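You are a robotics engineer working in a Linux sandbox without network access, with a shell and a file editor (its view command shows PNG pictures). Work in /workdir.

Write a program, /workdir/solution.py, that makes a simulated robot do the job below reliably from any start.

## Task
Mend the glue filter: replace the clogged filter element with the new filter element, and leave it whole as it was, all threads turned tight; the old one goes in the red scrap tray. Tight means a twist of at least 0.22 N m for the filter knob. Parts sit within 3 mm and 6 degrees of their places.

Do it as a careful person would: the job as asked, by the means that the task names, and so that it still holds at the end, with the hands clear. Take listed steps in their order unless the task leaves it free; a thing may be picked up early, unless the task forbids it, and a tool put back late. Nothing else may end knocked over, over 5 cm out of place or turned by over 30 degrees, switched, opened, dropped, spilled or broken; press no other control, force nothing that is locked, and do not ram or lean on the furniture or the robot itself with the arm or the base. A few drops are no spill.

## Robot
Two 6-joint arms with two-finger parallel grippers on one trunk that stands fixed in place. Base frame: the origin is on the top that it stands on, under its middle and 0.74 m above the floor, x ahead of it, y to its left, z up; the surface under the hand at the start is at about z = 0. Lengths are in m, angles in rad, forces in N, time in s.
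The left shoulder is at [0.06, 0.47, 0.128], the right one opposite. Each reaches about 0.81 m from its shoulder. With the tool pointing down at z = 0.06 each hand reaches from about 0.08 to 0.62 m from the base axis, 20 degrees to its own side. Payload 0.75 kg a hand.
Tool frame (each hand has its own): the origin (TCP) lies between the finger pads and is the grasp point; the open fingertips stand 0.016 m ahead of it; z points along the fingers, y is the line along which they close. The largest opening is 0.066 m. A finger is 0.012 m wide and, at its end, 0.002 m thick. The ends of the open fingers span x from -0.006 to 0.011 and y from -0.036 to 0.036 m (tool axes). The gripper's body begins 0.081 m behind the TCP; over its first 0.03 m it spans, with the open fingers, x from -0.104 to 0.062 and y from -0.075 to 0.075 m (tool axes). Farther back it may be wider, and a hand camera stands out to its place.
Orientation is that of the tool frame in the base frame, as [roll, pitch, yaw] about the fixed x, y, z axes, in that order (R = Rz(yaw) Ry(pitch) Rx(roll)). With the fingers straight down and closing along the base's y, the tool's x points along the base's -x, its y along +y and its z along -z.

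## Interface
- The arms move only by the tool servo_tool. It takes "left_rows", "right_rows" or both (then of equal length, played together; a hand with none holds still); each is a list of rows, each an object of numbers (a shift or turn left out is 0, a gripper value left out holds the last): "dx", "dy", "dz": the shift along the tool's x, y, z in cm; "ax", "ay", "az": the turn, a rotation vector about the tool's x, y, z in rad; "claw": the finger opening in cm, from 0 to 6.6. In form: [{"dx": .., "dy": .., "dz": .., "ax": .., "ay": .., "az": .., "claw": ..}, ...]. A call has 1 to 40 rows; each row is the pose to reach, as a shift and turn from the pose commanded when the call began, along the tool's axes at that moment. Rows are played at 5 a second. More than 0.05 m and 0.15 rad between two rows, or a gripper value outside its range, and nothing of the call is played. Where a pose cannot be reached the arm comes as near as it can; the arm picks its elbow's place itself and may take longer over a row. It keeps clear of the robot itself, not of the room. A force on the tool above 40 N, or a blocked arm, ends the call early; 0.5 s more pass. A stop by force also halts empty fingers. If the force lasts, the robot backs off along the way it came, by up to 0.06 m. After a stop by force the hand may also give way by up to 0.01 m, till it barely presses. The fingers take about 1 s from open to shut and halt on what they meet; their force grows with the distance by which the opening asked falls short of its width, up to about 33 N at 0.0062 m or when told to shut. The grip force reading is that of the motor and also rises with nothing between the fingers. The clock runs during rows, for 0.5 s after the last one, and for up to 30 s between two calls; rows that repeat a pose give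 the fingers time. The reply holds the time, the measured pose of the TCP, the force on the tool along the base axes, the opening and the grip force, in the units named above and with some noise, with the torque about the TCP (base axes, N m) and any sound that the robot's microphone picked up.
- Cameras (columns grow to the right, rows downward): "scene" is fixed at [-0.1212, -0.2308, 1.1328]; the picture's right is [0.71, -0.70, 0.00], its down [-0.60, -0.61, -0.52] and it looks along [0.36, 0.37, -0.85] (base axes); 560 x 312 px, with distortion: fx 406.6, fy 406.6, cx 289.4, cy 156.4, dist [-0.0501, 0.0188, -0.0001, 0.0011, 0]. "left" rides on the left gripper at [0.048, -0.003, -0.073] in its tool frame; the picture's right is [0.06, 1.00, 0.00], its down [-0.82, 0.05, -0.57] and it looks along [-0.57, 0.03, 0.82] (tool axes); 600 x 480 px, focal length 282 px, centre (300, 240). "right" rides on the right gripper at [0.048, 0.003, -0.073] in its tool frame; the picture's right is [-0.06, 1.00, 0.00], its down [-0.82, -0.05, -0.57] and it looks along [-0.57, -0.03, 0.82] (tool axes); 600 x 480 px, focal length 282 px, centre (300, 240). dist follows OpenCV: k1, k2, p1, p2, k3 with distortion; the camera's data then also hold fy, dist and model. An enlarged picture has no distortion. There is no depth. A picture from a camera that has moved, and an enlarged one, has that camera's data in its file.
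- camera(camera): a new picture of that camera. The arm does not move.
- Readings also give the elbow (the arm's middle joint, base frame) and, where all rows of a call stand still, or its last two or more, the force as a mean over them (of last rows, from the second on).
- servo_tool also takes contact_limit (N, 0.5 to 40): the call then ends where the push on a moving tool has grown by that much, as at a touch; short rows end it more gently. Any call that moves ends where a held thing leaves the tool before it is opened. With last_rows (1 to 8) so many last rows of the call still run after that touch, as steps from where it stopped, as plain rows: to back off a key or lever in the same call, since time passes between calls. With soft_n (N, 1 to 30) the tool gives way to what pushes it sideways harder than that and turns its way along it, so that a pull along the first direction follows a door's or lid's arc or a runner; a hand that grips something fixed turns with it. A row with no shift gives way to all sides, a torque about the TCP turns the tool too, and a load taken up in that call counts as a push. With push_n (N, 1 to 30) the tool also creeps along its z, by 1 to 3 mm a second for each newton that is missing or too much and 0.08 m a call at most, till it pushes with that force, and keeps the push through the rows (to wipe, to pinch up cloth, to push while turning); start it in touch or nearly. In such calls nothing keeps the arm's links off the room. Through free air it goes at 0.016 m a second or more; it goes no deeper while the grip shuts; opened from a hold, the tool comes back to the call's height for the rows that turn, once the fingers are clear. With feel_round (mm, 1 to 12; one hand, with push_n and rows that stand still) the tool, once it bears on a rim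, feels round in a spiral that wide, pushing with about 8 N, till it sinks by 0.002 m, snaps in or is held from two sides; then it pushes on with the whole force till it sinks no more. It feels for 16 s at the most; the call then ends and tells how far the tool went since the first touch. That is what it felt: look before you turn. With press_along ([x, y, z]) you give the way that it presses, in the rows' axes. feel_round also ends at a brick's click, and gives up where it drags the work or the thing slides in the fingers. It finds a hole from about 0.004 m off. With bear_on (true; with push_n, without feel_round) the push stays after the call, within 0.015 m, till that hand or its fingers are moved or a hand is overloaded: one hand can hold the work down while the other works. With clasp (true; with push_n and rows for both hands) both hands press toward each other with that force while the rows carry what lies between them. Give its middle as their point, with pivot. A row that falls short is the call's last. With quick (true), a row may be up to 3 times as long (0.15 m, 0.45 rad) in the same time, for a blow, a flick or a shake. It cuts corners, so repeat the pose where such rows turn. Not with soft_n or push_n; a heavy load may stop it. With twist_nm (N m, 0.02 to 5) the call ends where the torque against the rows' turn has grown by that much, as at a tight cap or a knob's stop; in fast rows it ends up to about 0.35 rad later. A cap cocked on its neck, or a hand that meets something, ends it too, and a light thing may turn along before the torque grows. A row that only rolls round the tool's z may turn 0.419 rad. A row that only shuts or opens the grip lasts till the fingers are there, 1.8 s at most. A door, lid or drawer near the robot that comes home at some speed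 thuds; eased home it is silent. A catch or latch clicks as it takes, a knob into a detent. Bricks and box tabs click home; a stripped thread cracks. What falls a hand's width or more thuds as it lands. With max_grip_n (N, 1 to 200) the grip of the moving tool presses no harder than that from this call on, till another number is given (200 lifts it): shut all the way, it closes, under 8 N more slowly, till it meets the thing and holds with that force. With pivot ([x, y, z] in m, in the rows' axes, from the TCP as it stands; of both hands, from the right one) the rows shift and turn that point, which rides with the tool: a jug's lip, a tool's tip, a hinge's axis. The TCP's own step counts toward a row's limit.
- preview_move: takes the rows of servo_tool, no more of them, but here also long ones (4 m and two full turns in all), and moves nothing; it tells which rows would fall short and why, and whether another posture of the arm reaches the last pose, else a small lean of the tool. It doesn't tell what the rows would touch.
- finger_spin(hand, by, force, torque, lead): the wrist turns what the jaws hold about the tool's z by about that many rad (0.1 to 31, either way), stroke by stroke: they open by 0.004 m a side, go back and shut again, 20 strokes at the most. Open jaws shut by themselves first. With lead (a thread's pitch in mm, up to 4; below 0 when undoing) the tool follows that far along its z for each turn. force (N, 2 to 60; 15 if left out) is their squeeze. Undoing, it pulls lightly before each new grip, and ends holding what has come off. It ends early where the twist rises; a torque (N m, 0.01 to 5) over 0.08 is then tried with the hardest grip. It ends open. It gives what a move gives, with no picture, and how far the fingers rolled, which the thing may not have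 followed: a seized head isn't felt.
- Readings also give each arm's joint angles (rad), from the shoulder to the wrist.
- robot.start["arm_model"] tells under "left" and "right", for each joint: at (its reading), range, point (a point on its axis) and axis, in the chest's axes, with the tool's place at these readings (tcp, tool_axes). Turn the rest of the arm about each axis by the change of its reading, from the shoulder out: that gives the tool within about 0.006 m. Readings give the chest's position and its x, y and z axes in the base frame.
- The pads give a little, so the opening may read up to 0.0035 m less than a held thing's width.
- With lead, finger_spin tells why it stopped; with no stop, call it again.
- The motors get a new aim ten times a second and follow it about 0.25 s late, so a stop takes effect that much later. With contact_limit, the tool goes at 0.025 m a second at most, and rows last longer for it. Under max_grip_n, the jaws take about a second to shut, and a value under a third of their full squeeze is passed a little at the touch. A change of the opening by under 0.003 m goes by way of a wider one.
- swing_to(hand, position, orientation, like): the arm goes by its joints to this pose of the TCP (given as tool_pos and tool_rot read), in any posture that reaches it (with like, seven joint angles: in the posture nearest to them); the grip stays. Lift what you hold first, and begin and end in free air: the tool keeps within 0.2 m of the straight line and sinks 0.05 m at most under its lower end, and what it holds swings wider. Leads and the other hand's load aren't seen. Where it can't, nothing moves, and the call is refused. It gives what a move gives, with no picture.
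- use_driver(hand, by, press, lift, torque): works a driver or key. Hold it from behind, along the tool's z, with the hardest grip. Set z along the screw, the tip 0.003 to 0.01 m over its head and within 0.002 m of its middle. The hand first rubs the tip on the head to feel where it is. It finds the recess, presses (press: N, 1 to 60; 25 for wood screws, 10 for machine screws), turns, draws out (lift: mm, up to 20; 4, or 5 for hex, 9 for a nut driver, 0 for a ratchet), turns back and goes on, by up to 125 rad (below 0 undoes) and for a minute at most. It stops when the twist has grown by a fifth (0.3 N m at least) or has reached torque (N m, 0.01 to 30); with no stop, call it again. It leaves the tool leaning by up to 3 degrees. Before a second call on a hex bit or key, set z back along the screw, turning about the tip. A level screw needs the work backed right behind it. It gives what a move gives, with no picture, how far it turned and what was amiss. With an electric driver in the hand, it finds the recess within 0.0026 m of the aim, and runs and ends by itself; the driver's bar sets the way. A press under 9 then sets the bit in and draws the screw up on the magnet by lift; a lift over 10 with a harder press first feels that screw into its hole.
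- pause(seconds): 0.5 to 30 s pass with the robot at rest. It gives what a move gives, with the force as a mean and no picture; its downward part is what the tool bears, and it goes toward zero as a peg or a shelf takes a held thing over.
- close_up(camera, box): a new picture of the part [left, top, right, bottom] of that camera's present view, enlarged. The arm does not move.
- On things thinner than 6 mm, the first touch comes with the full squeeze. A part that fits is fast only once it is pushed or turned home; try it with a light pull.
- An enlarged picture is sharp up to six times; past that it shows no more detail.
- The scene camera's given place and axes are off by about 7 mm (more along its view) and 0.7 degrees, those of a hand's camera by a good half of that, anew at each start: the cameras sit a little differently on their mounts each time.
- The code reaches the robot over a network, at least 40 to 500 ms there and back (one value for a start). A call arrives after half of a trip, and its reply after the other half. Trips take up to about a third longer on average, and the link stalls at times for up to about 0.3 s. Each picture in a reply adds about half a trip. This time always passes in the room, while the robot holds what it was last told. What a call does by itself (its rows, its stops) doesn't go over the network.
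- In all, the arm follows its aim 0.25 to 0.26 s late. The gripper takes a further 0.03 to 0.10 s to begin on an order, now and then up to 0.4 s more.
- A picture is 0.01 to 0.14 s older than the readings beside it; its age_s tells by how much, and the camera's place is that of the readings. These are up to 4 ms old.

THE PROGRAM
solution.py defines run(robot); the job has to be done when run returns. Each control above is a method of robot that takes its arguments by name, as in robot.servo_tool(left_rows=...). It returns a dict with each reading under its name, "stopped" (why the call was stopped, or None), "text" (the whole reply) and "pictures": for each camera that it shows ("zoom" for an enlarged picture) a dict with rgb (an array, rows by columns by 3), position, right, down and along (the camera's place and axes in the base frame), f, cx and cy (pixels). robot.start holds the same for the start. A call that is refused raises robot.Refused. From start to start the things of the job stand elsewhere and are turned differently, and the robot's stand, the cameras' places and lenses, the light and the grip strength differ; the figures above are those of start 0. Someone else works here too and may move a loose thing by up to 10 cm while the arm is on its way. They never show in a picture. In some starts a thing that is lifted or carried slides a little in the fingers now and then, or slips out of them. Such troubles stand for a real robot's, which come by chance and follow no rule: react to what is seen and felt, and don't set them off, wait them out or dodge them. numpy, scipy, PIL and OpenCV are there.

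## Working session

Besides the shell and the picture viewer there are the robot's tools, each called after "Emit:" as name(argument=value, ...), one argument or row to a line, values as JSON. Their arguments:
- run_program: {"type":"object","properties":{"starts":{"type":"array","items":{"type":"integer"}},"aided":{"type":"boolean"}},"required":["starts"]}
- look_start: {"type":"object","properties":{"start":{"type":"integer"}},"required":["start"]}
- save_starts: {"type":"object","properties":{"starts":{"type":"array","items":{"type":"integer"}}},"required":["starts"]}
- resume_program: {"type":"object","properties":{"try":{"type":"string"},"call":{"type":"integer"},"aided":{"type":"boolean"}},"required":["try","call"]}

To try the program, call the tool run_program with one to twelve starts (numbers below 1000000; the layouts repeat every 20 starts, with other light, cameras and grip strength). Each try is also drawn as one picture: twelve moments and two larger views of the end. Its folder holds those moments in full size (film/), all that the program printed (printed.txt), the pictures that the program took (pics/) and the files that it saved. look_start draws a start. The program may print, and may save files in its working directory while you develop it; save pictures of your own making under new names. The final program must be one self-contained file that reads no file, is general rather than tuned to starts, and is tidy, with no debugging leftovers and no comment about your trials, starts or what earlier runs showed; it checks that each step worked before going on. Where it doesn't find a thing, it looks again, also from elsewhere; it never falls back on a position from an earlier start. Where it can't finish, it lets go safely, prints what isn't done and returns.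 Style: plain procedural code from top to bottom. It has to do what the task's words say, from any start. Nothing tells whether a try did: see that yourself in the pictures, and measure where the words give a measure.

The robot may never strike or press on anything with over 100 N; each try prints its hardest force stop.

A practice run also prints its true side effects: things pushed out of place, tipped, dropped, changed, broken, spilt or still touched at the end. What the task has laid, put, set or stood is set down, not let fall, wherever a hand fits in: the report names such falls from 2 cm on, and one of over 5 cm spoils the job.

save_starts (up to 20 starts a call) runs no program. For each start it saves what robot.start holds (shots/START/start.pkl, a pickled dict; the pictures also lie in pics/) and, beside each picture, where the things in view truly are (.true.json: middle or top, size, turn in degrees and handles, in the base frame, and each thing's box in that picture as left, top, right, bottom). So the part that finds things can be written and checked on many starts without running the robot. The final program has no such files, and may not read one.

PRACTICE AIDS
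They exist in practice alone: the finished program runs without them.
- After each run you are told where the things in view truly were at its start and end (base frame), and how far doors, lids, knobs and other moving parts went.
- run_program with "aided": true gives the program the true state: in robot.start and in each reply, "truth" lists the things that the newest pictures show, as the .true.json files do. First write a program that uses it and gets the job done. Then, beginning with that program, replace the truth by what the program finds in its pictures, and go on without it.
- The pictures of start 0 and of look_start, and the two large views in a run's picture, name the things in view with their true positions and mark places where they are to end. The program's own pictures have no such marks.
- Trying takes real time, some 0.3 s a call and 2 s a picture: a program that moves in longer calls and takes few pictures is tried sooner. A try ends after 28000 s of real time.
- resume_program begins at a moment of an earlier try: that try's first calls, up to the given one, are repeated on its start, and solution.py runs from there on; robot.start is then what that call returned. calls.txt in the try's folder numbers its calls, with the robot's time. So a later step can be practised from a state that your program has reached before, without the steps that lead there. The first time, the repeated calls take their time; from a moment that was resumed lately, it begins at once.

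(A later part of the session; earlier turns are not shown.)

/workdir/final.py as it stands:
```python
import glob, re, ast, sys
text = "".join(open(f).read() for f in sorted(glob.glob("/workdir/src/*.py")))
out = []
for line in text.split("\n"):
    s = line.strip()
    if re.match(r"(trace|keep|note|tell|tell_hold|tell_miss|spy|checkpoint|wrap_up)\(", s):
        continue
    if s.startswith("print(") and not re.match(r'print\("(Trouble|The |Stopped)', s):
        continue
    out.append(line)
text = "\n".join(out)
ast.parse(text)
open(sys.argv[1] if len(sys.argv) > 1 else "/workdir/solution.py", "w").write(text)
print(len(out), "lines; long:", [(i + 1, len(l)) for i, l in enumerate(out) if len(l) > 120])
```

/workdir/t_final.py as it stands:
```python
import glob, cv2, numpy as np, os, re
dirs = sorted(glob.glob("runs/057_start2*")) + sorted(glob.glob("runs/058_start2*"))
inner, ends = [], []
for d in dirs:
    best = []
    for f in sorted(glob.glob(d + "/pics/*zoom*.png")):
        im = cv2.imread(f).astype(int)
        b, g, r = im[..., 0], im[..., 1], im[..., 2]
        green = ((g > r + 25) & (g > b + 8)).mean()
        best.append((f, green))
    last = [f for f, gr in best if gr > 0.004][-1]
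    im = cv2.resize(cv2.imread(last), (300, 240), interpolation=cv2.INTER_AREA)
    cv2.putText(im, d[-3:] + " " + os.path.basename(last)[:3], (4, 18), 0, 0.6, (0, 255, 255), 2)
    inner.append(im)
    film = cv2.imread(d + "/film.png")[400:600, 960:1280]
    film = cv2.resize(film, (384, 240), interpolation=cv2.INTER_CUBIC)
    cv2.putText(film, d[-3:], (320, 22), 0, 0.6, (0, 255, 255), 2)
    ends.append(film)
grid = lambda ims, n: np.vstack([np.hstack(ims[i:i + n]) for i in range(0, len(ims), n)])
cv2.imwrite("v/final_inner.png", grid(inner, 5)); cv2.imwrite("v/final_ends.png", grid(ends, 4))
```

```bash
cd /workdir && grep -E "screwed|tighten|  !" runs/063_start115/log.txt | cut -c1-190; echo; grep -E "screwed|^tighten|  !" runs/056_start115/log.txt | tail -30 | cut -c1-190
```

```text
screwed 148.4 left t 786.8 p [135.9  15.3 177.7] tilt [0.05 0.04] w 33.9 g 33.5 F [0.5, -0.7, 0.1] M [-0.02, 0.24, 0.07] 
screwed 147.3 left t 802.7 p [135.6  15.6 175.3] tilt [0.02 0.07] w 34.7 g 32.8 F [1.5, -5.1, 4.2] M [0.2, 0.15, 0.1] 
screwed 146.2 left t 816.1 p [135.8  15.1 175.9] tilt [ 0.1  -0.04] w 34.6 g 33.2 F [1.6, -0.4, -0.7] M [-0.06, 0.27, 0.03] 
screwed 145.1 left t 832.3 p [135.5  15.5 173.7] tilt [-0.    0.11] w 33.8 g 33.1 F [1.4, -0.1, 0.1] M [-0.03, 0.11, 0.04] 
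screwed 145.0 left t 842.2 p [135.2  14.6 174.8] tilt [ 0.26 -0.06] w 34.6 g 32.9 F [0.0, 2.3, 1.4] M [-0.17, -0.06, 0.04] 
screwed 145.0 left t 843.9 p [134.9  14.9 174.7] tilt [ 0.21 -0.12] w 34.6 g 33.4 F [-0.1, -1.1, 0.9] M [0.06, 0.03, 0.05] 
screwed 144.9 left t 845.3 p [134.8  15.1 174.6] tilt [ 0.19 -0.11] w 34.6 g 32.8 F [0.5, 3.1, 1.5] M [-0.17, 0.06, 0.05] 
screwed 144.8 left t 846.7 p [134.7  15.4 174.6] tilt [ 0.16 -0.11] w 34.6 g 33.3 F [0.2, 3.9, 0.5] M [-0.37, 0.06, 0.05] 
screwed 144.7 left t 848.3 p [134.8  15.8 174.4] tilt [0.13 0.08] w 34.4 g 33.4 F [0.7, -0.3, 2.9] M [-0.17, 0.15, 0.06] 
screwed 144.7 left t 849.7 p [135.1  16.1 174.7] tilt [0.09 0.03] w 34.4 g 32.9 F [0.2, 4.2, -0.3] M [-0.32, 0.23, 0.04] 
screwed 144.6 left t 851.2 p [135.3  16.3 174.6] tilt [ 0.12 -0.01] w 34.4 g 32.6 F [0.5, -0.5, 3.3] M [0.06, 0.18, 0.06] 
screwed 144.5 left t 852.6 p [135.7  16.4 174.6] tilt [0.17 0.12] w 34.4 g 33.2 F [0.8, -0.4, 1.9] M [0.04, 0.09, 0.11] 
screwed 144.4 left t 854.1 p [136.   16.5 174.2] tilt [0.14 0.09] w 34.4 g 32.6 F [0.0, -2.4, 1.0] M [0.1, 0.19, 0.01] 
screwed 144.4 left t 855.5 p [136.3  16.3 174.1] tilt [0.13 0.04] w 34.4 g 33.1 F [1.2, -3.8, 2.5] M [0.22, 0.22, 0.04] 
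screwed 144.3 left t 856.9 p [136.5  16.  174. ] tilt [ 0.17 -0.09] w 34.4 g 32.7 F [1.5, -3.9, 3.5] M [0.32, 0.2, 0.08] 
screwed 144.2 left t 858.4 p [136.5  16.  174.1] tilt [ 0.19 -0.09] w 34.4 g 33.0 F [0.9, -1.3, 3.1] M [0.18, 0.13, 0.05] 
screwed 144.2 left t 859.9 p [136.5  15.7 174. ] tilt [ 0.24 -0.15] w 34.4 g 33.0 F [0.2, -4.2, 7.2] M [0.31, 0.08, 0.07] 
screwed 144.1 left t 861.3 p [136.4  15.4 174. ] tilt [ 0.34 -0.26] w 34.4 g 32.7 F [0.2, -2.5, 1.7] M [0.05, 0.2, 0.04] 
screwed 144.0 left t 862.7 p [136.2  14.7 174. ] tilt [ 0.27 -0.37] w 34.4 g 32.6 F [1.0, -3.5, 1.0] M [0.01, 0.27, 0.01] 
screwed 143.9 left t 874.9 p [135.5  15.7 171.3] tilt [ 0.21 -0.19] w 33.9 g 33.7 F [1.6, -3.8, 3.6] M [0.16, 0.28, 0.07] 
screwed 143.9 left t 876.4 p [135.5  15.7 171.2] tilt [ 0.12 -0.28] w 33.9 g 32.9 F [1.3, -3.7, 6.2] M [0.31, 0.31, 0.06] 
screwed 143.8 left t 877.8 p [135.5  15.8 171.1] tilt [ 0.1  -0.38] w 33.9 g 32.5 F [1.8, -3.9, 6.2] M [0.44, 0.23, 0.06] 
screwed 143.7 left t 879.2 p [135.6  15.9 171. ] tilt [ 0.15 -0.39] w 33.9 g 32.9 F [1.0, -3.4, 2.7] M [0.25, 0.15, 0.11] 
screwed 143.7 left t 880.6 p [135.7  15.9 170.9] tilt [ 0.12 -0.53] w 33.9 g 32.9 F [1.7, -3.9, 3.5] M [0.18, 0.11, 0.08] 
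screwed 143.6 left t 882.0 p [135.7  15.9 170.8] tilt [ 0.09 -0.52] w 33.9 g 32.8 F [-0.4, -0.2, 0.5] M [0.07, 0.15, 0.03] 
screwed 143.5 left t 883.5 p [135.8  15.8 170.8] tilt [-0.05 -0.58] w 33.9 g 32.9 F [0.3, -1.0, 1.8] M [0.14, 0.17, 0.02] 
screwed 143.4 left t 884.9 p [135.9  15.8 170.8] tilt [-0.13 -0.55] w 33.9 g 33.0 F [-0.1, -0.5, -0.1] M [0.07, 0.26, 0.03] 
screwed 143.4 left t 886.3 p [135.9  15.7 170.7] tilt [-0.15 -0.63] w 33.9 g 33.0 F [1.2, -0.6, 0.5] M [0.09, 0.27, 0.02] 
screwed 143.3 left t 887.8 p [135.7  15.7 170.7] tilt [-0.31 -0.7 ] w 33.9 g 33.1 F [0.8, -4.9, 4.0] M [0.3, 0.36, 0.03] 
screwed 143.2 left t 889.2 p [135.7  15.8 170.6] tilt [-0.34 -0.67] w 33.9 g 32.7 F [1.0, -3.8, 1.4] M [0.35, 0.31, 0.05] 
screwed 143.2 left t 890.6 p [135.6  15.7 170.6] tilt [-0.39 -0.72] w 33.9 g 33.4 F [-0.3, 1.9, 0.3] M [0.12, 0.16, 0.03] 
screwed 143.1 left t 892.1 p [135.6  15.7 170.5] tilt [-0.37 -0.63] w 33.9 g 33.1 F [0.9, -4.3, 3.5] M [0.5, 0.09, 0.06] 
screwed 143.0 left t 893.6 p [135.6  15.7 170.5] tilt [-0.44 -0.68] w 33.9 g 33.1 F [-0.9, 0.0, -0.5] M [0.05, 0.04, 0.06] 
screwed 143.0 left t 895.0 p [135.5  15.8 170.4] tilt [-0.41 -0.64] w 33.9 g 33.1 F [0.6, 1.2, 0.3] M [0.04, 0.13, 0.01] 
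screwed 143.0 left t 904.9 p [135.8  15.5 171.2] tilt [-0.37 -0.7 ] w 34.7 g 32.7 F [0.2, -2.0, 1.0] M [0.3, 0.33, 0.05] 
screwed 143.0 left t 906.3 p [135.7  15.5 171.2] tilt [-0.46 -0.75] w 34.7 g 32.7 F [0.4, 0.1, 0.4] M [0.23, 0.28, 0.05] 
screwed 143.0 left t 907.8 p [135.7  15.6 171.1] tilt [-0.39 -0.73] w 34.7 g 33.2 F [1.3, -0.9, 0.2] M [0.38, 0.22, 0.06] 
screwed 143.0 left t 909.3 p [135.7  15.7 171.1] tilt [-0.5 -0.8] w 34.7 g 33.2 F [0.9, -0.4, 0.5] M [0.42, 0.12, 0.05] 
screwed 143.0 left t 910.7 p [135.8  15.8 171. ] tilt [-0.39 -0.72] w 34.9 g 33.2 F [0.5, -0.8, 0.4] M [0.32, 0.0, 0.02] 
screwed 143.0 left t 912.1 p [135.8  15.8 170.9] tilt [-0.43 -0.78] w 34.9 g 32.5 F [-0.4, -1.1, 0.8] M [0.21, 0.07, 0.04] 
screwed 143.0 left t 913.5 p [135.9  15.8 170.9] tilt [-0.52 -0.85] w 34.9 g 32.9 F [0.0, -0.3, -0.3] M [0.0, 0.18, 0.07] 
screwed 143.0 left t 915.0 p [136.1  15.8 170.8] tilt [-0.57 -0.87] w 34.7 g 33.2 F [0.9, 0.1, -0.2] M [0.11, 0.28, 0.04] 
screwed 143.0 left t 916.4 p [136.1  15.9 170.9] tilt [-0.73 -0.81] w 34.7 g 33.2 F [1.1, -2.4, 1.8] M [0.3, 0.28, 0.03] 
screwed 143.0 left t 917.9 p [136.1  15.9 170.9] tilt [-0.78 -0.89] w 34.7 g 33.0 F [0.4, 0.9, 0.2] M [0.2, 0.28, 0.08] 
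screwed 143.0 left t 919.4 p [136.1  15.9 170.9] tilt [-0.89 -0.91] w 34.7 g 32.8 F [1.1, -4.1, 1.5] M [0.47, 0.2, 0.09] 
screwed 143.0 left t 920.9 p [136.1  15.8 170.9] tilt [-0.89 -0.9 ] w 34.7 g 33.0 F [0.7, -4.2, 1.4] M [0.62, 0.09, 0.07] 
screwed 143.0 left t 922.3 p [136.1  15.7 170.8] tilt [-0.87 -0.85] w 34.9 g 33.0 F [0.7, -5.2, 0.7] M [0.53, 0.02, 0.18] 
tighten left t 931.4 p [135.7  15.2 171. ] tilt [0.02 0.14] w 33.9 g 32.9 F [0.0, 1.9, 0.3] M [-0.23, -0.12, 0.2] 
tighten left t 932.6 p [135.7  15.2 171. ] tilt [0.02 0.17] w 33.9 g 33.3 F [-0.4, 1.5, 1.2] M [-0.16, -0.07, 0.25] 
tighten left t 933.8 p [135.7  15.2 171. ] tilt [0.03 0.16] w 33.9 g 32.9 F [-0.1, 0.8, 0.1] M [-0.1, -0.05, 0.27] 
tighten left t 935.1 p [135.6  15.2 171. ] tilt [0.   0.17] w 33.9 g 33.0 F [-1.8, 1.9, -0.7] M [-0.11, -0.07, 0.32] 
tighten left t 936.3 p [135.6  15.6 171. ] tilt [-0.04  0.05] w 33.8 g 32.8 F [-1.8, 2.9, 1.2] M [-0.12, -0.03, 0.35] 
tighten left t 937.6 p [135.5  15.6 171. ] tilt [-0.05  0.1 ] w 33.8 g 32.7 F [-1.3, 2.7, 1.0] M [-0.14, -0.05, 0.4] 
tighten left t 938.8 p [135.5  15.6 171. ] tilt [-0.03  0.17] w 33.8 g 32.9 F [-0.8, 2.4, 0.0] M [-0.16, -0.02, 0.34] 
tighten left t 940.0 p [135.6  15.6 171. ] tilt [-0.1   0.15] w 33.8 g 33.2 F [-0.7, 4.9, 0.2] M [-0.14, -0.06, 0.45] 
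tighten left t 941.3 p [135.6  15.6 171. ] tilt [-0.09  0.11] w 33.8 g 32.5 F [-0.6, 2.9, -0.6] M [-0.22, -0.03, 0.41] 
== 12 tightening the knob: call 437

screwed 148.4 left t 787.0 p [136.2  14.9 178. ] tilt [ 0.1  -0.05] w 33.8 g 33.3 F [0.9, -2.5, 0.9] M [0.04, 0.08, 0.07] 
screwed 147.3 left t 803.1 p [135.7  15.3 175.5] tilt [ 0.08 -0.01] w 34.7 g 33.1 F [1.4, -3.5, 1.3] M [0.05, 0.23, 0.05] 
screwed 146.2 left t 816.6 p [135.9  14.8 175.7] tilt [ 0.16 -0.12] w 34.6 g 33.0 F [1.6, 0.2, -1.0] M [-0.16, 0.13, 0.03] 
screwed 145.1 left t 832.8 p [135.1  16.6 172. ] tilt [0.01 0.36] w 33.8 g 32.4 F [0.6, 2.9, -0.5] M [-0.26, 0.0, 0.02] 
screwed 144.0 left t 850.8 p [135.3  16.1 172.2] tilt [0.02 0.13] w 34.7 g 33.2 F [-0.5, 2.3, -0.8] M [-0.29, 0.27, 0.05] 
screwed 143.0 left t 869.3 p [135.3  15.8 172. ] tilt [0.13 0.04] w 34.6 g 32.4 F [0.3, 1.2, 1.1] M [-0.24, 0.18, 0.02] 
   ! left 882.6 stopped in row 5 (left hand): the torque grew by the amount asked; the commanded pose is now the measured one []
screwed 143.0 left t 883.7 p [134.9  14.9 172. ] tilt [ 0.1  -0.32] w 33.8 g 32.4 F [0.1, 4.4, -8.0] M [-0.09, 0.06, -0.07] 
tighten left t 895.0 p [133.9  13.6 169.8] tilt [-0.11  0.08] w 33.8 g 32.5 F [-1.7, 0.7, 0.2] M [-0.22, -0.2, 0.04] 
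tighten left t 896.3 p [133.8  13.7 169.8] tilt [-0.17  0.14] w 33.8 g 33.1 F [-1.6, 0.8, -1.2] M [-0.29, -0.2, 0.06] 
tighten left t 897.6 p [133.8  13.7 169.8] tilt [-0.22  0.11] w 33.8 g 32.8 F [-0.8, 1.3, 0.0] M [-0.23, -0.16, 0.03] 
tighten left t 898.8 p [133.7  13.8 169.8] tilt [-0.25  0.15] w 33.8 g 32.8 F [-2.8, 4.5, -0.8] M [-0.34, -0.32, 0.03] 
   ! left 909.3 stopped in row 6 (left hand): the torque grew by the amount asked; the commanded pose is now the measured one []
screwed 143.0 left t 910.3 p [134.   14.8 172.4] tilt [ 0.12 -0.28] w 34.4 g 32.7 F [0.1, 3.3, -1.0] M [0.03, 0.22, -0.03] 
tighten left t 919.7 p [134.4  15.  170.5] tilt [ 0.08 -0.22] w 34.6 g 32.8 F [-1.1, 0.4, 0.3] M [-0.21, -0.12, 0.02] 
tighten left t 921.0 p [134.4  15.1 170.5] tilt [ 0.09 -0.22] w 34.4 g 32.6 F [-2.1, 1.7, 0.2] M [-0.27, -0.15, 0.04] 
tighten left t 922.2 p [134.3  15.1 170.4] tilt [ 0.07 -0.17] w 34.4 g 32.6 F [-1.2, 1.1, 0.1] M [-0.3, -0.13, 0.06] 
tighten left t 923.5 p [134.3  15.2 170.5] tilt [ 0.05 -0.2 ] w 34.4 g 32.7 F [-0.9, 2.1, 0.4] M [-0.18, -0.11, 0.07] 
   ! left 934.4 stopped in row 4 (left hand): the torque grew by the amount asked; the commanded pose is now the measured one []
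screwed 143.0 left t 935.5 p [135.6  15.7 170.4] tilt [-0.08 -0.26] w 33.8 g 33.0 F [-0.1, 3.8, 0.3] M [-0.2, -0.06, 0.08] 
tighten left t 941.7 p [135.7  15.6 171.2] tilt [ 0.03 -0.35] w 33.8 g 33.2 F [-0.2, -0.4, 0.8] M [0.09, 0.19, 0.48] 
tighten left t 942.9 p [135.7  15.5 171.3] tilt [-0.08 -0.36] w 33.8 g 33.2 F [0.4, 0.2, -1.4] M [0.09, 0.18, 0.43] 
```

```bash
cd /workdir && python3 final.py && python3 t_unused.py solution.py; cp solution.py /tmp/final_064.py; rm -rf /tmp/src_064; cp -r src /tmp/src_064; diff /tmp/final_057.py solution.py; grep -n -E "truth|open\(|pickle|tell\(|trace" solution.py
```

```text
1941 lines; long: []
unused top: ['run']
get_ready unused {'place'}
keys once: ['down', 'along', 'arm_model', 'at', 'point', 'tool_axes', '_tool_rot', '_tool_pos', '_gripper_width', 'dx', 'dy', 'dz', 'ax', 'ay', 'az', 'claw', '_rows', 'text', 'max_grip_n', 'cx', 'cy', 'fy', 'ij', 'left', '_moment', 'fell']
1774a1775,1794
> def idle_twist(readings):
>     """What the wrist's friction shows as a twist while the knob runs freely."""
>     return np.clip(np.median(readings), 0.05, 0.2) if readings else 0.1
> 
> 
> def run_down(arm, knob, by, readings):
>     """Turn the gripped knob on; whether it met resistance. Near its seat the twist is felt after every short turn,
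>     since fingers that keep turning on a tight knob walk off it."""
>     near_seat = knob["foot"][2] < knob["seat"] + 0.003
>     turns = int(by / 0.4) + 1 if near_seat else 1
>     for _ in range(turns):
>         start = wrist(arm)
>         if twist(arm, by / turns, 0.2 if near_seat else 0.4, twist_nm=0.3):
>             readings.append(twist_felt(arm))
>         follow_thread(knob, wrist(arm) - start)
>         if arm["stopped"] or twist_felt(arm) > idle_twist(readings) + 0.1:
>             return True
>     return False
> 
> 
1779c1799
<     idle, knob["twist"] = [], 0.0
---
>     readings, knob["twist"] = [], 0.0
1782,1787c1802
<         near_seat = knob["foot"][2] < knob["seat"] + 0.003
<         if twist(arm, high - low, 0.2 if near_seat else 0.4, twist_nm=0.2 if near_seat else 0.3):
<             idle.append(twist_felt(arm))
<         follow_thread(knob, wrist(arm) - low)
<         friction = np.clip(np.median(idle), 0.05, 0.2) if idle else 0.1
<         if arm["stopped"] or twist_felt(arm) > friction + 0.1:
---
>         if run_down(arm, knob, high - low, readings):
1789c1804
<             knob["twist"] = turn_tight(arm, friction)
---
>             knob["twist"] = turn_tight(arm, idle_twist(readings))
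```

Emit:
run_program(
  starts=[220,221,222,223,224,225,226,227,228,229],
)

```text
start 220: the program ran to its end; ended at 964 s after 462 calls; force stops 0; side effects: none; picture: runs/064_start220/film.png
truly, at the start (base frame, m): new filter element middle [0.262, 0.026, 0.03], turned -3.0 degrees; filter housing middle [0.148, 0.02, 0.087], turned -90.0 degrees; fibre washer middle [0.148, 0.02, 0.141], turned -90.0 degrees; filter knob middle [0.148, 0.02, 0.155], turned -90.0 degrees; red scrap tray top [0.248, 0.3, 0.004], turned -90.0 degrees; red scrap tray middle [0.248, 0.3, 0.018], turned -90.0 degrees; leaflet middle [0.435, -0.025, 0.133], turned -90.0 degrees
truly, at the end (base frame, m): filter housing middle [0.148, 0.02, 0.087], turned -91.0 degrees; fibre washer middle [0.148, 0.02, 0.141], turned -92.0 degrees; filter knob middle [0.148, 0.02, 0.155], turned 167.0 degrees; clogged filter element middle [0.246, 0.299, 0.034], turned -56.0 degrees; red scrap tray top [0.248, 0.3, 0.004], turned -90.0 degrees; red scrap tray middle [0.248, 0.3, 0.018], turned -90.0 degrees
The filter has its new element and is tight at 0.40 N m; the old one is in the tray.

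start 221: the program ran to its end; ended at 881 s after 435 calls; force stops 0; side effects: none; picture: runs/064_start221/film.png
truly, at the start (base frame, m): new filter element middle [0.107, -0.147, 0.03], turned -156.0 degrees; filter housing middle [0.148, 0.02, 0.087], turned -90.0 degrees; filter knob middle [0.148, 0.02, 0.155], turned -90.0 degrees; red scrap tray top [0.248, 0.3, 0.004], turned -90.0 degrees; red scrap tray middle [0.248, 0.3, 0.018], turned -90.0 degrees; leaflet middle [0.433, -0.09, 0.133], turned -75.0 degrees
truly, at the end (base frame, m): filter housing middle [0.148, 0.021, 0.087], turned -91.0 degrees; filter knob middle [0.148, 0.02, 0.155], turned -176.0 degrees; clogged filter element middle [0.244, 0.299, 0.034], turned -54.0 degrees; red scrap tray top [0.248, 0.3, 0.004], turned -90.0 degrees; red scrap tray middle [0.248, 0.3, 0.018], turned -90.0 degrees; leaflet middle [0.433, -0.09, 0.133], turned -75.0 degrees
The filter has its new element and is tight at 0.36 N m; the old one is in the tray.

start 222: the program ran to its end; ended at 940 s after 437 calls; force stops 0; side effects: none; picture: runs/064_start222/film.png
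truly, at the start (base frame, m): new filter element middle [0.262, -0.022, 0.03], turned 98.0 degrees; filter housing middle [0.148, 0.02, 0.087], turned -90.0 degrees; filter knob middle [0.148, 0.02, 0.155], turned -90.0 degrees; red scrap tray top [0.248, 0.3, 0.004], turned -90.0 degrees; red scrap tray middle [0.248, 0.3, 0.018], turned -90.0 degrees
truly, at the end (base frame, m): filter housing middle [0.148, 0.02, 0.087], turned -90.0 degrees; filter knob middle [0.148, 0.02, 0.155], turned 163.0 degrees; clogged filter element middle [0.248, 0.296, 0.034], turned -54.0 degrees; red scrap tray top [0.248, 0.3, 0.004], turned -90.0 degrees; red scrap tray middle [0.248, 0.3, 0.018], turned -90.0 degrees
The filter has its new element and is tight at 0.37 N m; the old one is in the tray.

start 223: the program ran to its end; ended at 898 s after 436 calls; force stops 0; side effects: none; picture: runs/064_start223/film.png
truly, at the start (base frame, m): new filter element middle [0.263, 0.131, 0.03], turned -152.0 degrees; filter housing middle [0.148, 0.07, 0.087], turned -90.0 degrees; filter knob middle [0.148, 0.07, 0.155], turned -90.0 degrees; red scrap tray top [0.248, 0.35, 0.004], turned -90.0 degrees; red scrap tray middle [0.248, 0.35, 0.018], turned -90.0 degrees; leaflet middle [0.465, 0.161, 0.133], turned -100.0 degrees
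truly, at the end (base frame, m): filter housing middle [0.149, 0.07, 0.087], turned 24.0 degrees; filter knob middle [0.148, 0.07, 0.155], turned 180.0 degrees; clogged filter element middle [0.247, 0.349, 0.034], turned -47.0 degrees; red scrap tray top [0.248, 0.35, 0.004], turned -90.0 degrees; red scrap tray middle [0.248, 0.35, 0.018], turned -90.0 degrees; leaflet middle [0.465, 0.161, 0.133], turned -100.0 degrees
The filter has its new element and is tight at 0.35 N m; the old one is in the tray.

start 224: the program ran to its end; ended at 1014 s after 439 calls; force stops 0; side effects: none; picture: runs/064_start224/film.png
truly, at the start (base frame, m): new filter element middle [0.252, 0.031, 0.03], turned -153.0 degrees; filter housing middle [0.148, 0.02, 0.087], turned -90.0 degrees; filter knob middle [0.148, 0.02, 0.155], turned -90.0 degrees; red scrap tray top [0.248, 0.3, 0.004], turned -90.0 degrees; red scrap tray middle [0.248, 0.3, 0.018], turned -90.0 degrees
truly, at the end (base frame, m): filter housing middle [0.149, 0.02, 0.087], turned -90.0 degrees; filter knob middle [0.148, 0.02, 0.155], turned 146.0 degrees; clogged filter element middle [0.246, 0.298, 0.034], turned -52.0 degrees; red scrap tray top [0.248, 0.3, 0.004], turned -90.0 degrees; red scrap tray middle [0.248, 0.3, 0.018], turned -90.0 degrees
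The filter has its new element and is tight at 0.34 N m; the old one is in the tray.

start 225: the program ran to its end; ended at 925 s after 510 calls; force stops 0; side effects: none; picture: runs/064_start225/film.png
truly, at the start (base frame, m): new filter element middle [0.218, 0.114, 0.03], turned 170.0 degrees; filter housing middle [0.102, 0.03, 0.087], turned 90.0 degrees; filter knob middle [0.102, 0.03, 0.155], turned 90.0 degrees; red scrap tray top [0.002, -0.25, 0.004], turned 90.0 degrees; red scrap tray middle [0.002, -0.25, 0.018], turned 90.0 degrees
truly, at the end (base frame, m): filter housing middle [0.102, 0.03, 0.087], turned 20.0 degrees; fibre washer middle [0.102, 0.03, 0.141], turned 66.0 degrees; filter knob middle [0.102, 0.03, 0.155], turned -84.0 degrees; clogged filter element middle [0.002, -0.239, 0.034], turned 111.0 degrees; red scrap tray top [0.002, -0.25, 0.004], turned 90.0 degrees
The filter has its new element and is tight at 0.39 N m; the old one is in the tray.

start 226: the program ran to its end; ended at 871 s after 444 calls; force stops 0; side effects: none; picture: runs/064_start226/film.png
truly, at the start (base frame, m): new filter element middle [0.198, -0.09, 0.03], turned -125.0 degrees; filter housing middle [0.148, 0.07, 0.087], turned -90.0 degrees; filter knob middle [0.148, 0.07, 0.155], turned -90.0 degrees; red scrap tray top [0.248, 0.35, 0.004], turned -90.0 degrees; red scrap tray middle [0.248, 0.35, 0.018], turned -90.0 degrees
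truly, at the end (base frame, m): filter housing middle [0.148, 0.069, 0.087], turned -90.0 degrees; filter knob middle [0.148, 0.07, 0.155], turned 158.0 degrees; clogged filter element middle [0.248, 0.349, 0.034], turned -51.0 degrees; red scrap tray top [0.248, 0.35, 0.004], turned -90.0 degrees; red scrap tray middle [0.248, 0.35, 0.018], turned -90.0 degrees
The filter has its new element and is tight at 0.38 N m; the old one is in the tray.

start 227: the program ran to its end; ended at 856 s after 451 calls; force stops 0; side effects: none; picture: runs/064_start227/film.png
truly, at the start (base frame, m): new filter element middle [0.11, -0.205, 0.03], turned -155.0 degrees; filter housing middle [0.148, 0.02, 0.087], turned -90.0 degrees; filter knob middle [0.148, 0.02, 0.155], turned -90.0 degrees; red scrap tray top [0.248, 0.3, 0.004], turned -90.0 degrees; leaflet middle [0.458, 0.057, 0.133], turned -99.0 degrees; red scrap tray middle [0.248, 0.3, 0.018], turned -90.0 degrees
truly, at the end (base frame, m): filter housing middle [0.148, 0.019, 0.087], turned -90.0 degrees; filter knob middle [0.148, 0.02, 0.155], turned -180.0 degrees; clogged filter element middle [0.244, 0.301, 0.034], turned -53.0 degrees; red scrap tray top [0.248, 0.3, 0.004], turned -90.0 degrees; red scrap tray middle [0.248, 0.3, 0.018], turned -90.0 degrees
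The filter has its new element and is tight at 0.36 N m; the old one is in the tray.

start 228: the program ran to its end; ended at 939 s after 452 calls; force stops 0; side effects: none; picture: runs/064_start228/film.png
truly, at the start (base frame, m): new filter element middle [0.239, -0.012, 0.03], turned -77.0 degrees; filter housing middle [0.148, 0.02, 0.087], turned -90.0 degrees; filter knob middle [0.148, 0.02, 0.155], turned -90.0 degrees; red scrap tray top [0.248, 0.3, 0.004], turned -90.0 degrees; red scrap tray middle [0.248, 0.3, 0.018], turned -90.0 degrees; leaflet middle [0.477, 0.133, 0.133], turned -98.0 degrees
truly, at the end (base frame, m): filter housing middle [0.148, 0.02, 0.087], turned -90.0 degrees; filter knob middle [0.148, 0.02, 0.155], turned 158.0 degrees; clogged filter element middle [0.242, 0.303, 0.034], turned -52.0 degrees; red scrap tray top [0.248, 0.3, 0.004], turned -90.0 degrees; red scrap tray middle [0.248, 0.3, 0.018], turned -90.0 degrees; leaflet middle [0.477, 0.133, 0.133], turned -98.0 degrees
Trouble: the disc is not where it was
The filter has its new element and is tight at 0.37 N m; the old one is in the tray.

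start 229: the program ran to its end; ended at 916 s after 494 calls; force stops 0; side effects: none; picture: runs/064_start229/film.png
truly, at the start (base frame, m): new filter element middle [0.238, 0.086, 0.03], turned 150.0 degrees; filter housing middle [0.102, 0.03, 0.087], turned 90.0 degrees; filter knob middle [0.102, 0.03, 0.155], turned 90.0 degrees; red scrap tray top [0.002, -0.25, 0.004], turned 90.0 degrees; red scrap tray middle [0.002, -0.25, 0.018], turned 90.0 degrees
truly, at the end (base frame, m): filter housing middle [0.101, 0.03, 0.087], turned 17.0 degrees; fibre washer middle [0.102, 0.03, 0.141], turned 138.0 degrees; filter knob middle [0.102, 0.03, 0.155], turned -51.0 degrees; clogged filter element middle [0.001, -0.24, 0.034], turned 112.0 degrees; red scrap tray top [0.002, -0.25, 0.004], turned 90.0 degrees
The filter has its new element and is tight at 0.39 N m; the old one is in the tray.
```

Emit:
run_program(
  starts=[230,231,232,233,234,235,236,237,238,239],
)

```text
start 230: the program ran to its end; ended at 988 s after 446 calls; force stops 0; side effects: none; picture: runs/065_start230/film.png
truly, at the start (base frame, m): new filter element middle [0.054, -0.165, 0.03], turned -135.0 degrees; filter housing middle [0.148, 0.02, 0.087], turned -90.0 degrees; filter knob middle [0.148, 0.02, 0.155], turned -90.0 degrees; red scrap tray top [0.248, 0.3, 0.004], turned -90.0 degrees; red scrap tray middle [0.248, 0.3, 0.018], turned -90.0 degrees; leaflet middle [0.398, -0.048, 0.133], turned -97.0 degrees
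truly, at the end (base frame, m): filter housing middle [0.147, 0.019, 0.087], turned -90.0 degrees; filter knob middle [0.148, 0.02, 0.155], turned 175.0 degrees; clogged filter element middle [0.245, 0.299, 0.034], turned -53.0 degrees; red scrap tray top [0.248, 0.3, 0.004], turned -90.0 degrees; red scrap tray middle [0.248, 0.3, 0.018], turned -90.0 degrees
The filter has its new element and is tight at 0.33 N m; the old one is in the tray.

start 231: the program ran to its end; ended at 827 s after 442 calls; force stops 0; side effects: none; picture: runs/065_start231/film.png
truly, at the start (base frame, m): new filter element middle [0.209, -0.196, 0.03], turned -21.0 degrees; filter housing middle [0.148, 0.02, 0.087], turned -90.0 degrees; filter knob middle [0.148, 0.02, 0.155], turned -90.0 degrees; red scrap tray top [0.248, 0.3, 0.004], turned -90.0 degrees; leaflet middle [0.501, -0.07, 0.133], turned -91.0 degrees; red scrap tray middle [0.248, 0.3, 0.018], turned -90.0 degrees
truly, at the end (base frame, m): filter housing middle [0.148, 0.02, 0.087], turned -90.0 degrees; filter knob middle [0.148, 0.02, 0.155], turned 168.0 degrees; clogged filter element middle [0.24, 0.293, 0.034], turned -51.0 degrees; red scrap tray middle [0.248, 0.3, 0.018], turned -90.0 degrees
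Trouble: the disc is not where it was
The filter has its new element and is tight at 0.38 N m; the old one is in the tray.

start 232: the program ran to its end; ended at 865 s after 454 calls; force stops 0; side effects: none; picture: runs/065_start232/film.png
truly, at the start (base frame, m): new filter element middle [0.098, -0.131, 0.03], turned 96.0 degrees; filter housing middle [0.148, 0.02, 0.087], turned -90.0 degrees; filter knob middle [0.148, 0.02, 0.155], turned -90.0 degrees; red scrap tray top [0.248, 0.3, 0.004], turned -90.0 degrees; red scrap tray middle [0.248, 0.3, 0.018], turned -90.0 degrees; leaflet middle [0.44, -0.019, 0.133], turned -94.0 degrees
truly, at the end (base frame, m): filter housing middle [0.148, 0.02, 0.087], turned -90.0 degrees; fibre washer middle [0.148, 0.02, 0.141], turned -93.0 degrees; filter knob middle [0.148, 0.02, 0.155], turned 173.0 degrees; clogged filter element middle [0.245, 0.299, 0.034], turned -52.0 degrees; red scrap tray top [0.248, 0.3, 0.004], turned -90.0 degrees; red scrap tray middle [0.248, 0.3, 0.018], turned -90.0 degrees
The filter has its new element and is tight at 0.39 N m; the old one is in the tray.

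start 233: the program ran to its end; ended at 889 s after 448 calls; force stops 0; side effects: none; picture: runs/065_start233/film.png
truly, at the start (base frame, m): new filter element middle [0.245, 0.086, 0.03], turned 99.0 degrees; filter housing middle [0.148, 0.02, 0.087], turned -90.0 degrees; filter knob middle [0.148, 0.02, 0.155], turned -90.0 degrees; red scrap tray top [0.248, 0.3, 0.004], turned -90.0 degrees; red scrap tray middle [0.248, 0.3, 0.018], turned -90.0 degrees
truly, at the end (base frame, m): filter housing middle [0.148, 0.021, 0.087], turned -90.0 degrees; filter knob middle [0.148, 0.02, 0.155], turned 118.0 degrees; clogged filter element middle [0.246, 0.298, 0.034], turned -54.0 degrees; red scrap tray top [0.248, 0.3, 0.004], turned -90.0 degrees; red scrap tray middle [0.248, 0.3, 0.018], turned -90.0 degrees
Trouble: the new element is not where it was
The filter has its new element and is tight at 0.40 N m; the old one is in the tray.

start 234: the program ran to its end; ended at 903 s after 440 calls; force stops 0; side effects: none; picture: runs/065_start234/film.png
truly, at the start (base frame, m): new filter element middle [0.291, 0.023, 0.03], turned 38.0 degrees; filter housing middle [0.148, 0.02, 0.087], turned -90.0 degrees; filter knob middle [0.148, 0.02, 0.155], turned -90.0 degrees; red scrap tray top [0.248, 0.3, 0.004], turned -90.0 degrees; red scrap tray middle [0.248, 0.3, 0.018], turned -90.0 degrees; leaflet middle [0.486, 0.009, 0.133], turned -95.0 degrees
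truly, at the end (base frame, m): filter housing middle [0.148, 0.02, 0.087], turned -90.0 degrees; filter knob middle [0.148, 0.02, 0.155], turned 163.0 degrees; clogged filter element middle [0.245, 0.3, 0.034], turned -55.0 degrees; red scrap tray top [0.248, 0.3, 0.004], turned -90.0 degrees; red scrap tray middle [0.248, 0.3, 0.018], turned -90.0 degrees
The filter has its new element and is tight at 0.40 N m; the old one is in the tray.

start 235: the program ran to its end; ended at 890 s after 458 calls; force stops 0; side effects: none; picture: runs/065_start235/film.png
truly, at the start (base frame, m): new filter element middle [0.292, -0.32, 0.03], turned -49.0 degrees; filter housing middle [0.148, 0.02, 0.087], turned -90.0 degrees; filter knob middle [0.148, 0.02, 0.155], turned -90.0 degrees; red scrap tray top [0.248, 0.3, 0.004], turned -90.0 degrees; leaflet middle [0.48, 0.144, 0.133], turned -105.0 degrees; red scrap tray middle [0.248, 0.3, 0.018], turned -90.0 degrees
truly, at the end (base frame, m): filter housing middle [0.147, 0.019, 0.087], turned -90.0 degrees; filter knob middle [0.148, 0.02, 0.155], turned 164.0 degrees; clogged filter element middle [0.244, 0.301, 0.034], turned -54.0 degrees; red scrap tray top [0.248, 0.3, 0.004], turned -90.0 degrees; red scrap tray middle [0.248, 0.3, 0.018], turned -90.0 degrees; leaflet middle [0.48, 0.144, 0.133], turned -105.0 degrees
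The filter has its new element and is tight at 0.34 N m; the old one is in the tray.

start 236: the program ran to its end; ended at 920 s after 435 calls; force stops 0; side effects: none; picture: runs/065_start236/film.png
truly, at the start (base frame, m): new filter element middle [0.129, -0.149, 0.03], turned -164.0 degrees; filter housing middle [0.148, 0.02, 0.087], turned -90.0 degrees; fibre washer middle [0.148, 0.02, 0.141], turned -90.0 degrees; filter knob middle [0.148, 0.02, 0.155], turned -90.0 degrees; red scrap tray top [0.248, 0.3, 0.004], turned -90.0 degrees; red scrap tray middle [0.248, 0.3, 0.018], turned -90.0 degrees; leaflet middle [0.433, -0.033, 0.133], turned -92.0 degrees
truly, at the end (base frame, m): filter housing middle [0.148, 0.02, 0.087], turned -90.0 degrees; fibre washer middle [0.148, 0.02, 0.141], turned -91.0 degrees; filter knob middle [0.148, 0.02, 0.155], turned 178.0 degrees; clogged filter element middle [0.247, 0.298, 0.034], turned -53.0 degrees; red scrap tray top [0.248, 0.3, 0.004], turned -90.0 degrees; red scrap tray middle [0.248, 0.3, 0.018], turned -90.0 degrees
The filter has its new element and is tight at 0.39 N m; the old one is in the tray.

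start 237: the program ran to its end; ended at 812 s after 433 calls; force stops 0; side effects: none; picture: runs/065_start237/film.png
truly, at the start (base frame, m): new filter element middle [0.09, -0.184, 0.03], turned -88.0 degrees; filter housing middle [0.148, -0.03, 0.087], turned -90.0 degrees; filter knob middle [0.148, -0.03, 0.155], turned -90.0 degrees; red scrap tray top [0.248, 0.25, 0.004], turned -90.0 degrees; leaflet middle [0.393, -0.114, 0.133], turned -99.0 degrees; red scrap tray middle [0.248, 0.25, 0.018], turned -90.0 degrees
truly, at the end (base frame, m): filter housing middle [0.147, -0.031, 0.087], turned -68.0 degrees; filter knob middle [0.148, -0.03, 0.155], turned 149.0 degrees; clogged filter element middle [0.247, 0.25, 0.034], turned -58.0 degrees; red scrap tray top [0.248, 0.25, 0.004], turned -90.0 degrees; red scrap tray middle [0.248, 0.25, 0.018], turned -90.0 degrees; leaflet middle [0.393, -0.114, 0.133], turned -99.0 degrees
The filter has its new element and is tight at 0.39 N m; the old one is in the tray.

start 238: the program ran to its end; ended at 945 s after 454 calls; force stops 0; side effects: none; picture: runs/065_start238/film.png
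truly, at the start (base frame, m): new filter element middle [0.168, -0.152, 0.03], turned -47.0 degrees; filter housing middle [0.148, 0.02, 0.087], turned -90.0 degrees; filter knob middle [0.148, 0.02, 0.155], turned -90.0 degrees; red scrap tray top [0.248, 0.3, 0.004], turned -90.0 degrees; red scrap tray middle [0.248, 0.3, 0.018], turned -90.0 degrees; leaflet middle [0.44, 0.04, 0.133], turned -87.0 degrees
truly, at the end (base frame, m): filter housing middle [0.148, 0.019, 0.087], turned -90.0 degrees; filter knob middle [0.148, 0.02, 0.155], turned 153.0 degrees; clogged filter element middle [0.249, 0.298, 0.034], turned -56.0 degrees; red scrap tray top [0.248, 0.3, 0.004], turned -90.0 degrees; red scrap tray middle [0.248, 0.3, 0.018], turned -90.0 degrees
The filter has its new element and is tight at 0.33 N m; the old one is in the tray.

start 239: the program ran to its end; ended at 991 s after 451 calls; force stops 0; side effects: none; picture: runs/065_start239/film.png
truly, at the start (base frame, m): new filter element middle [0.287, 0.016, 0.03], turned 85.0 degrees; filter housing middle [0.148, 0.02, 0.087], turned -90.0 degrees; filter knob middle [0.148, 0.02, 0.155], turned -90.0 degrees; red scrap tray top [0.248, 0.3, 0.004], turned -90.0 degrees; red scrap tray middle [0.248, 0.3, 0.018], turned -90.0 degrees; leaflet middle [0.501, 0.083, 0.133], turned -88.0 degrees
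truly, at the end (base frame, m): filter housing middle [0.148, 0.02, 0.087], turned -90.0 degrees; filter knob middle [0.148, 0.02, 0.155], turned -177.0 degrees; clogged filter element middle [0.246, 0.299, 0.034], turned -54.0 degrees; red scrap tray top [0.248, 0.3, 0.004], turned -90.0 degrees; red scrap tray middle [0.248, 0.3, 0.018], turned -90.0 degrees
The filter has its new element and is tight at 0.33 N m; the old one is in the tray.
```

```bash
cd /workdir && sed -i 's/057_start2/064_start2/; s/058_start2/065_start2/; s/final_inner/final_inner2/; s/final_ends/final_ends2/' t_final.py && python3 t_final.py && cmp solution.py /tmp/final_064.py && cmp solution.py runs/065_start239/solution.py && echo same; cat runs/06[45]_start*/printed.txt | grep -o "tight at [0-9.]*" | sort | uniq -c; grep -H Trouble runs/06[45]_start*/printed.txt
```

```text
same
      3 tight at 0.33
      2 tight at 0.34
      1 tight at 0.35
      2 tight at 0.36
      2 tight at 0.37
      2 tight at 0.38
      5 tight at 0.39
      3 tight at 0.40
runs/064_start228/printed.txt:Trouble: the disc is not where it was
runs/065_start231/printed.txt:Trouble: the disc is not where it was
runs/065_start233/printed.txt:Trouble: the new element is not where it was
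```

View /workdir/v/final_ends2.png

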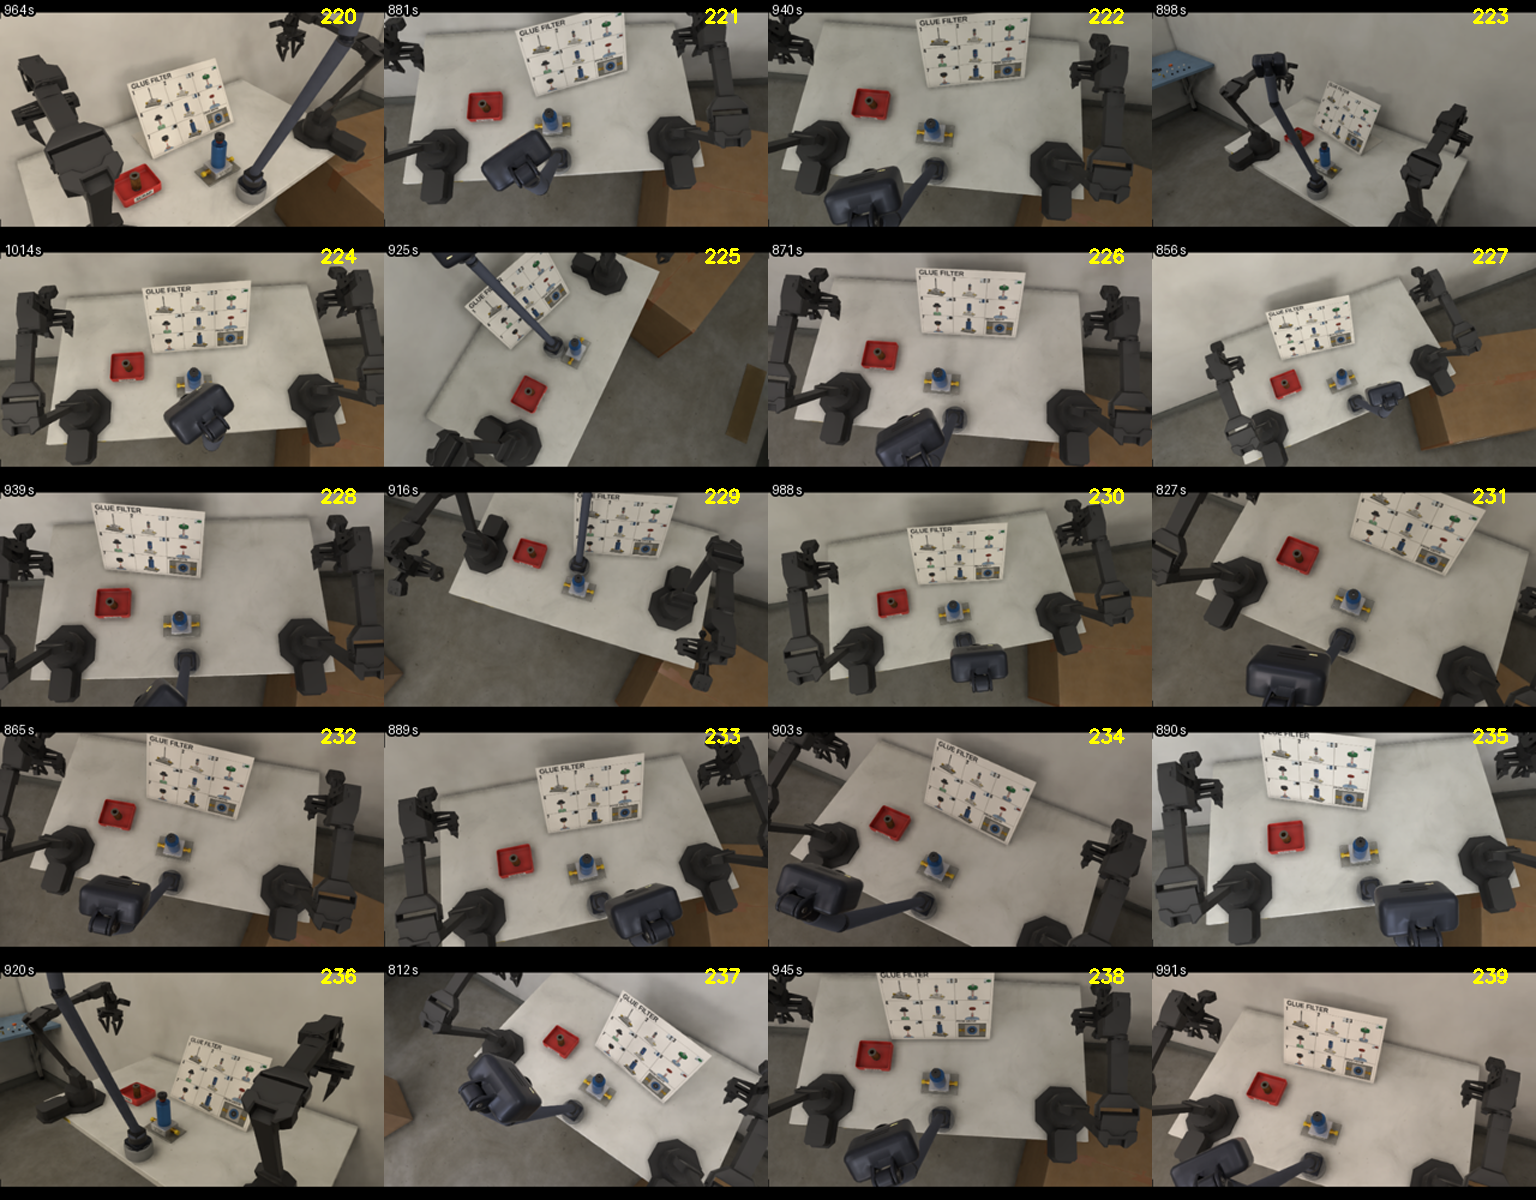

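View /workdir/v/final_inner2.png

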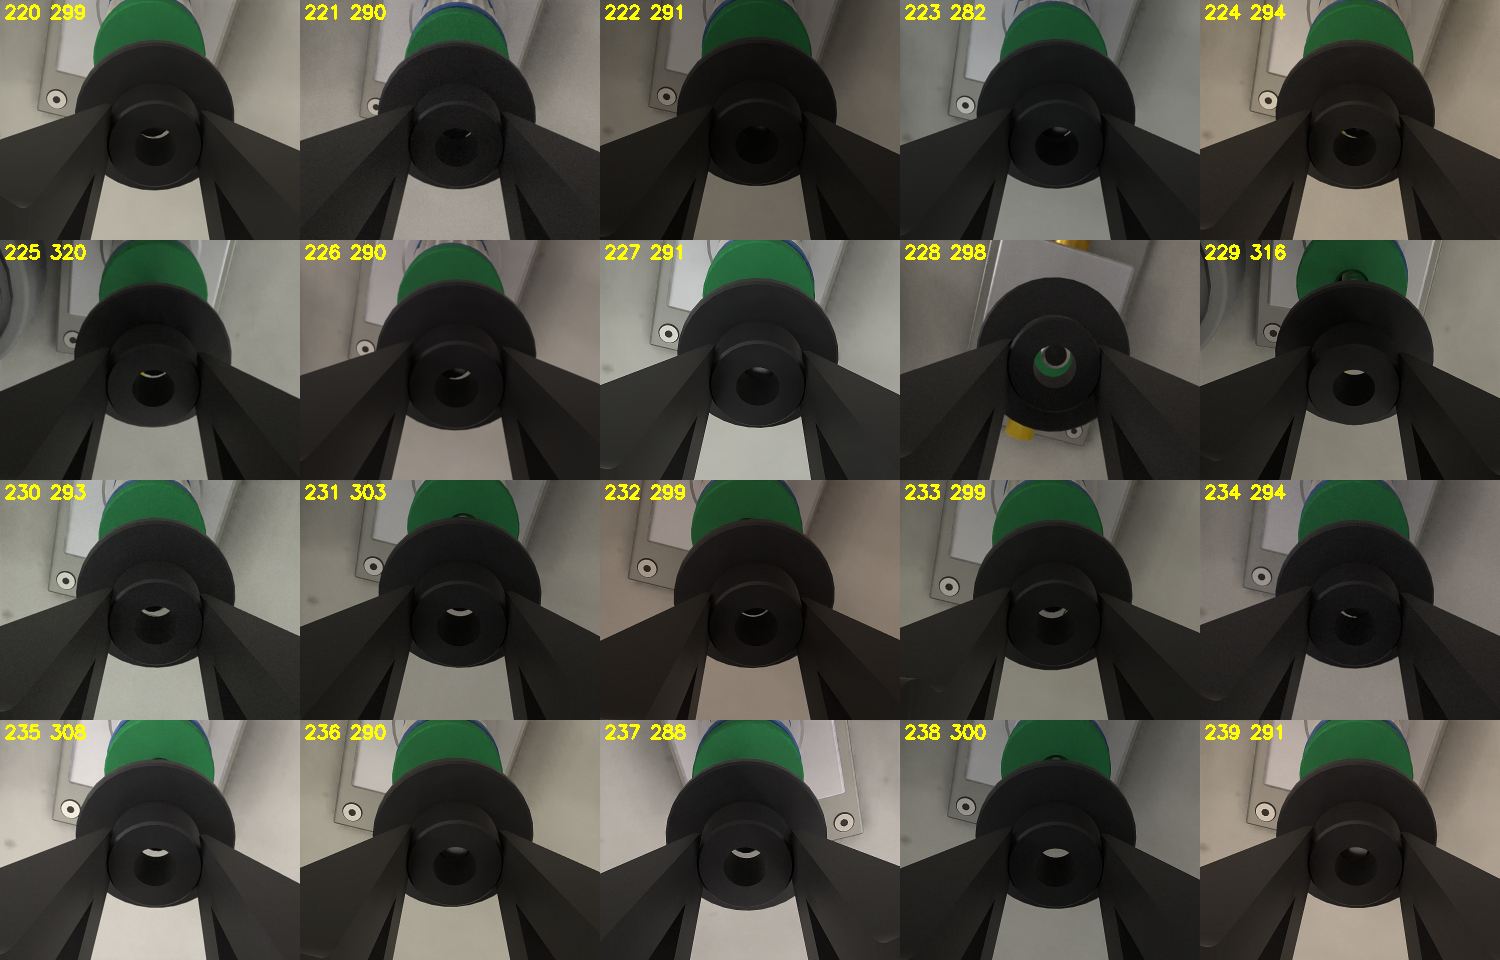

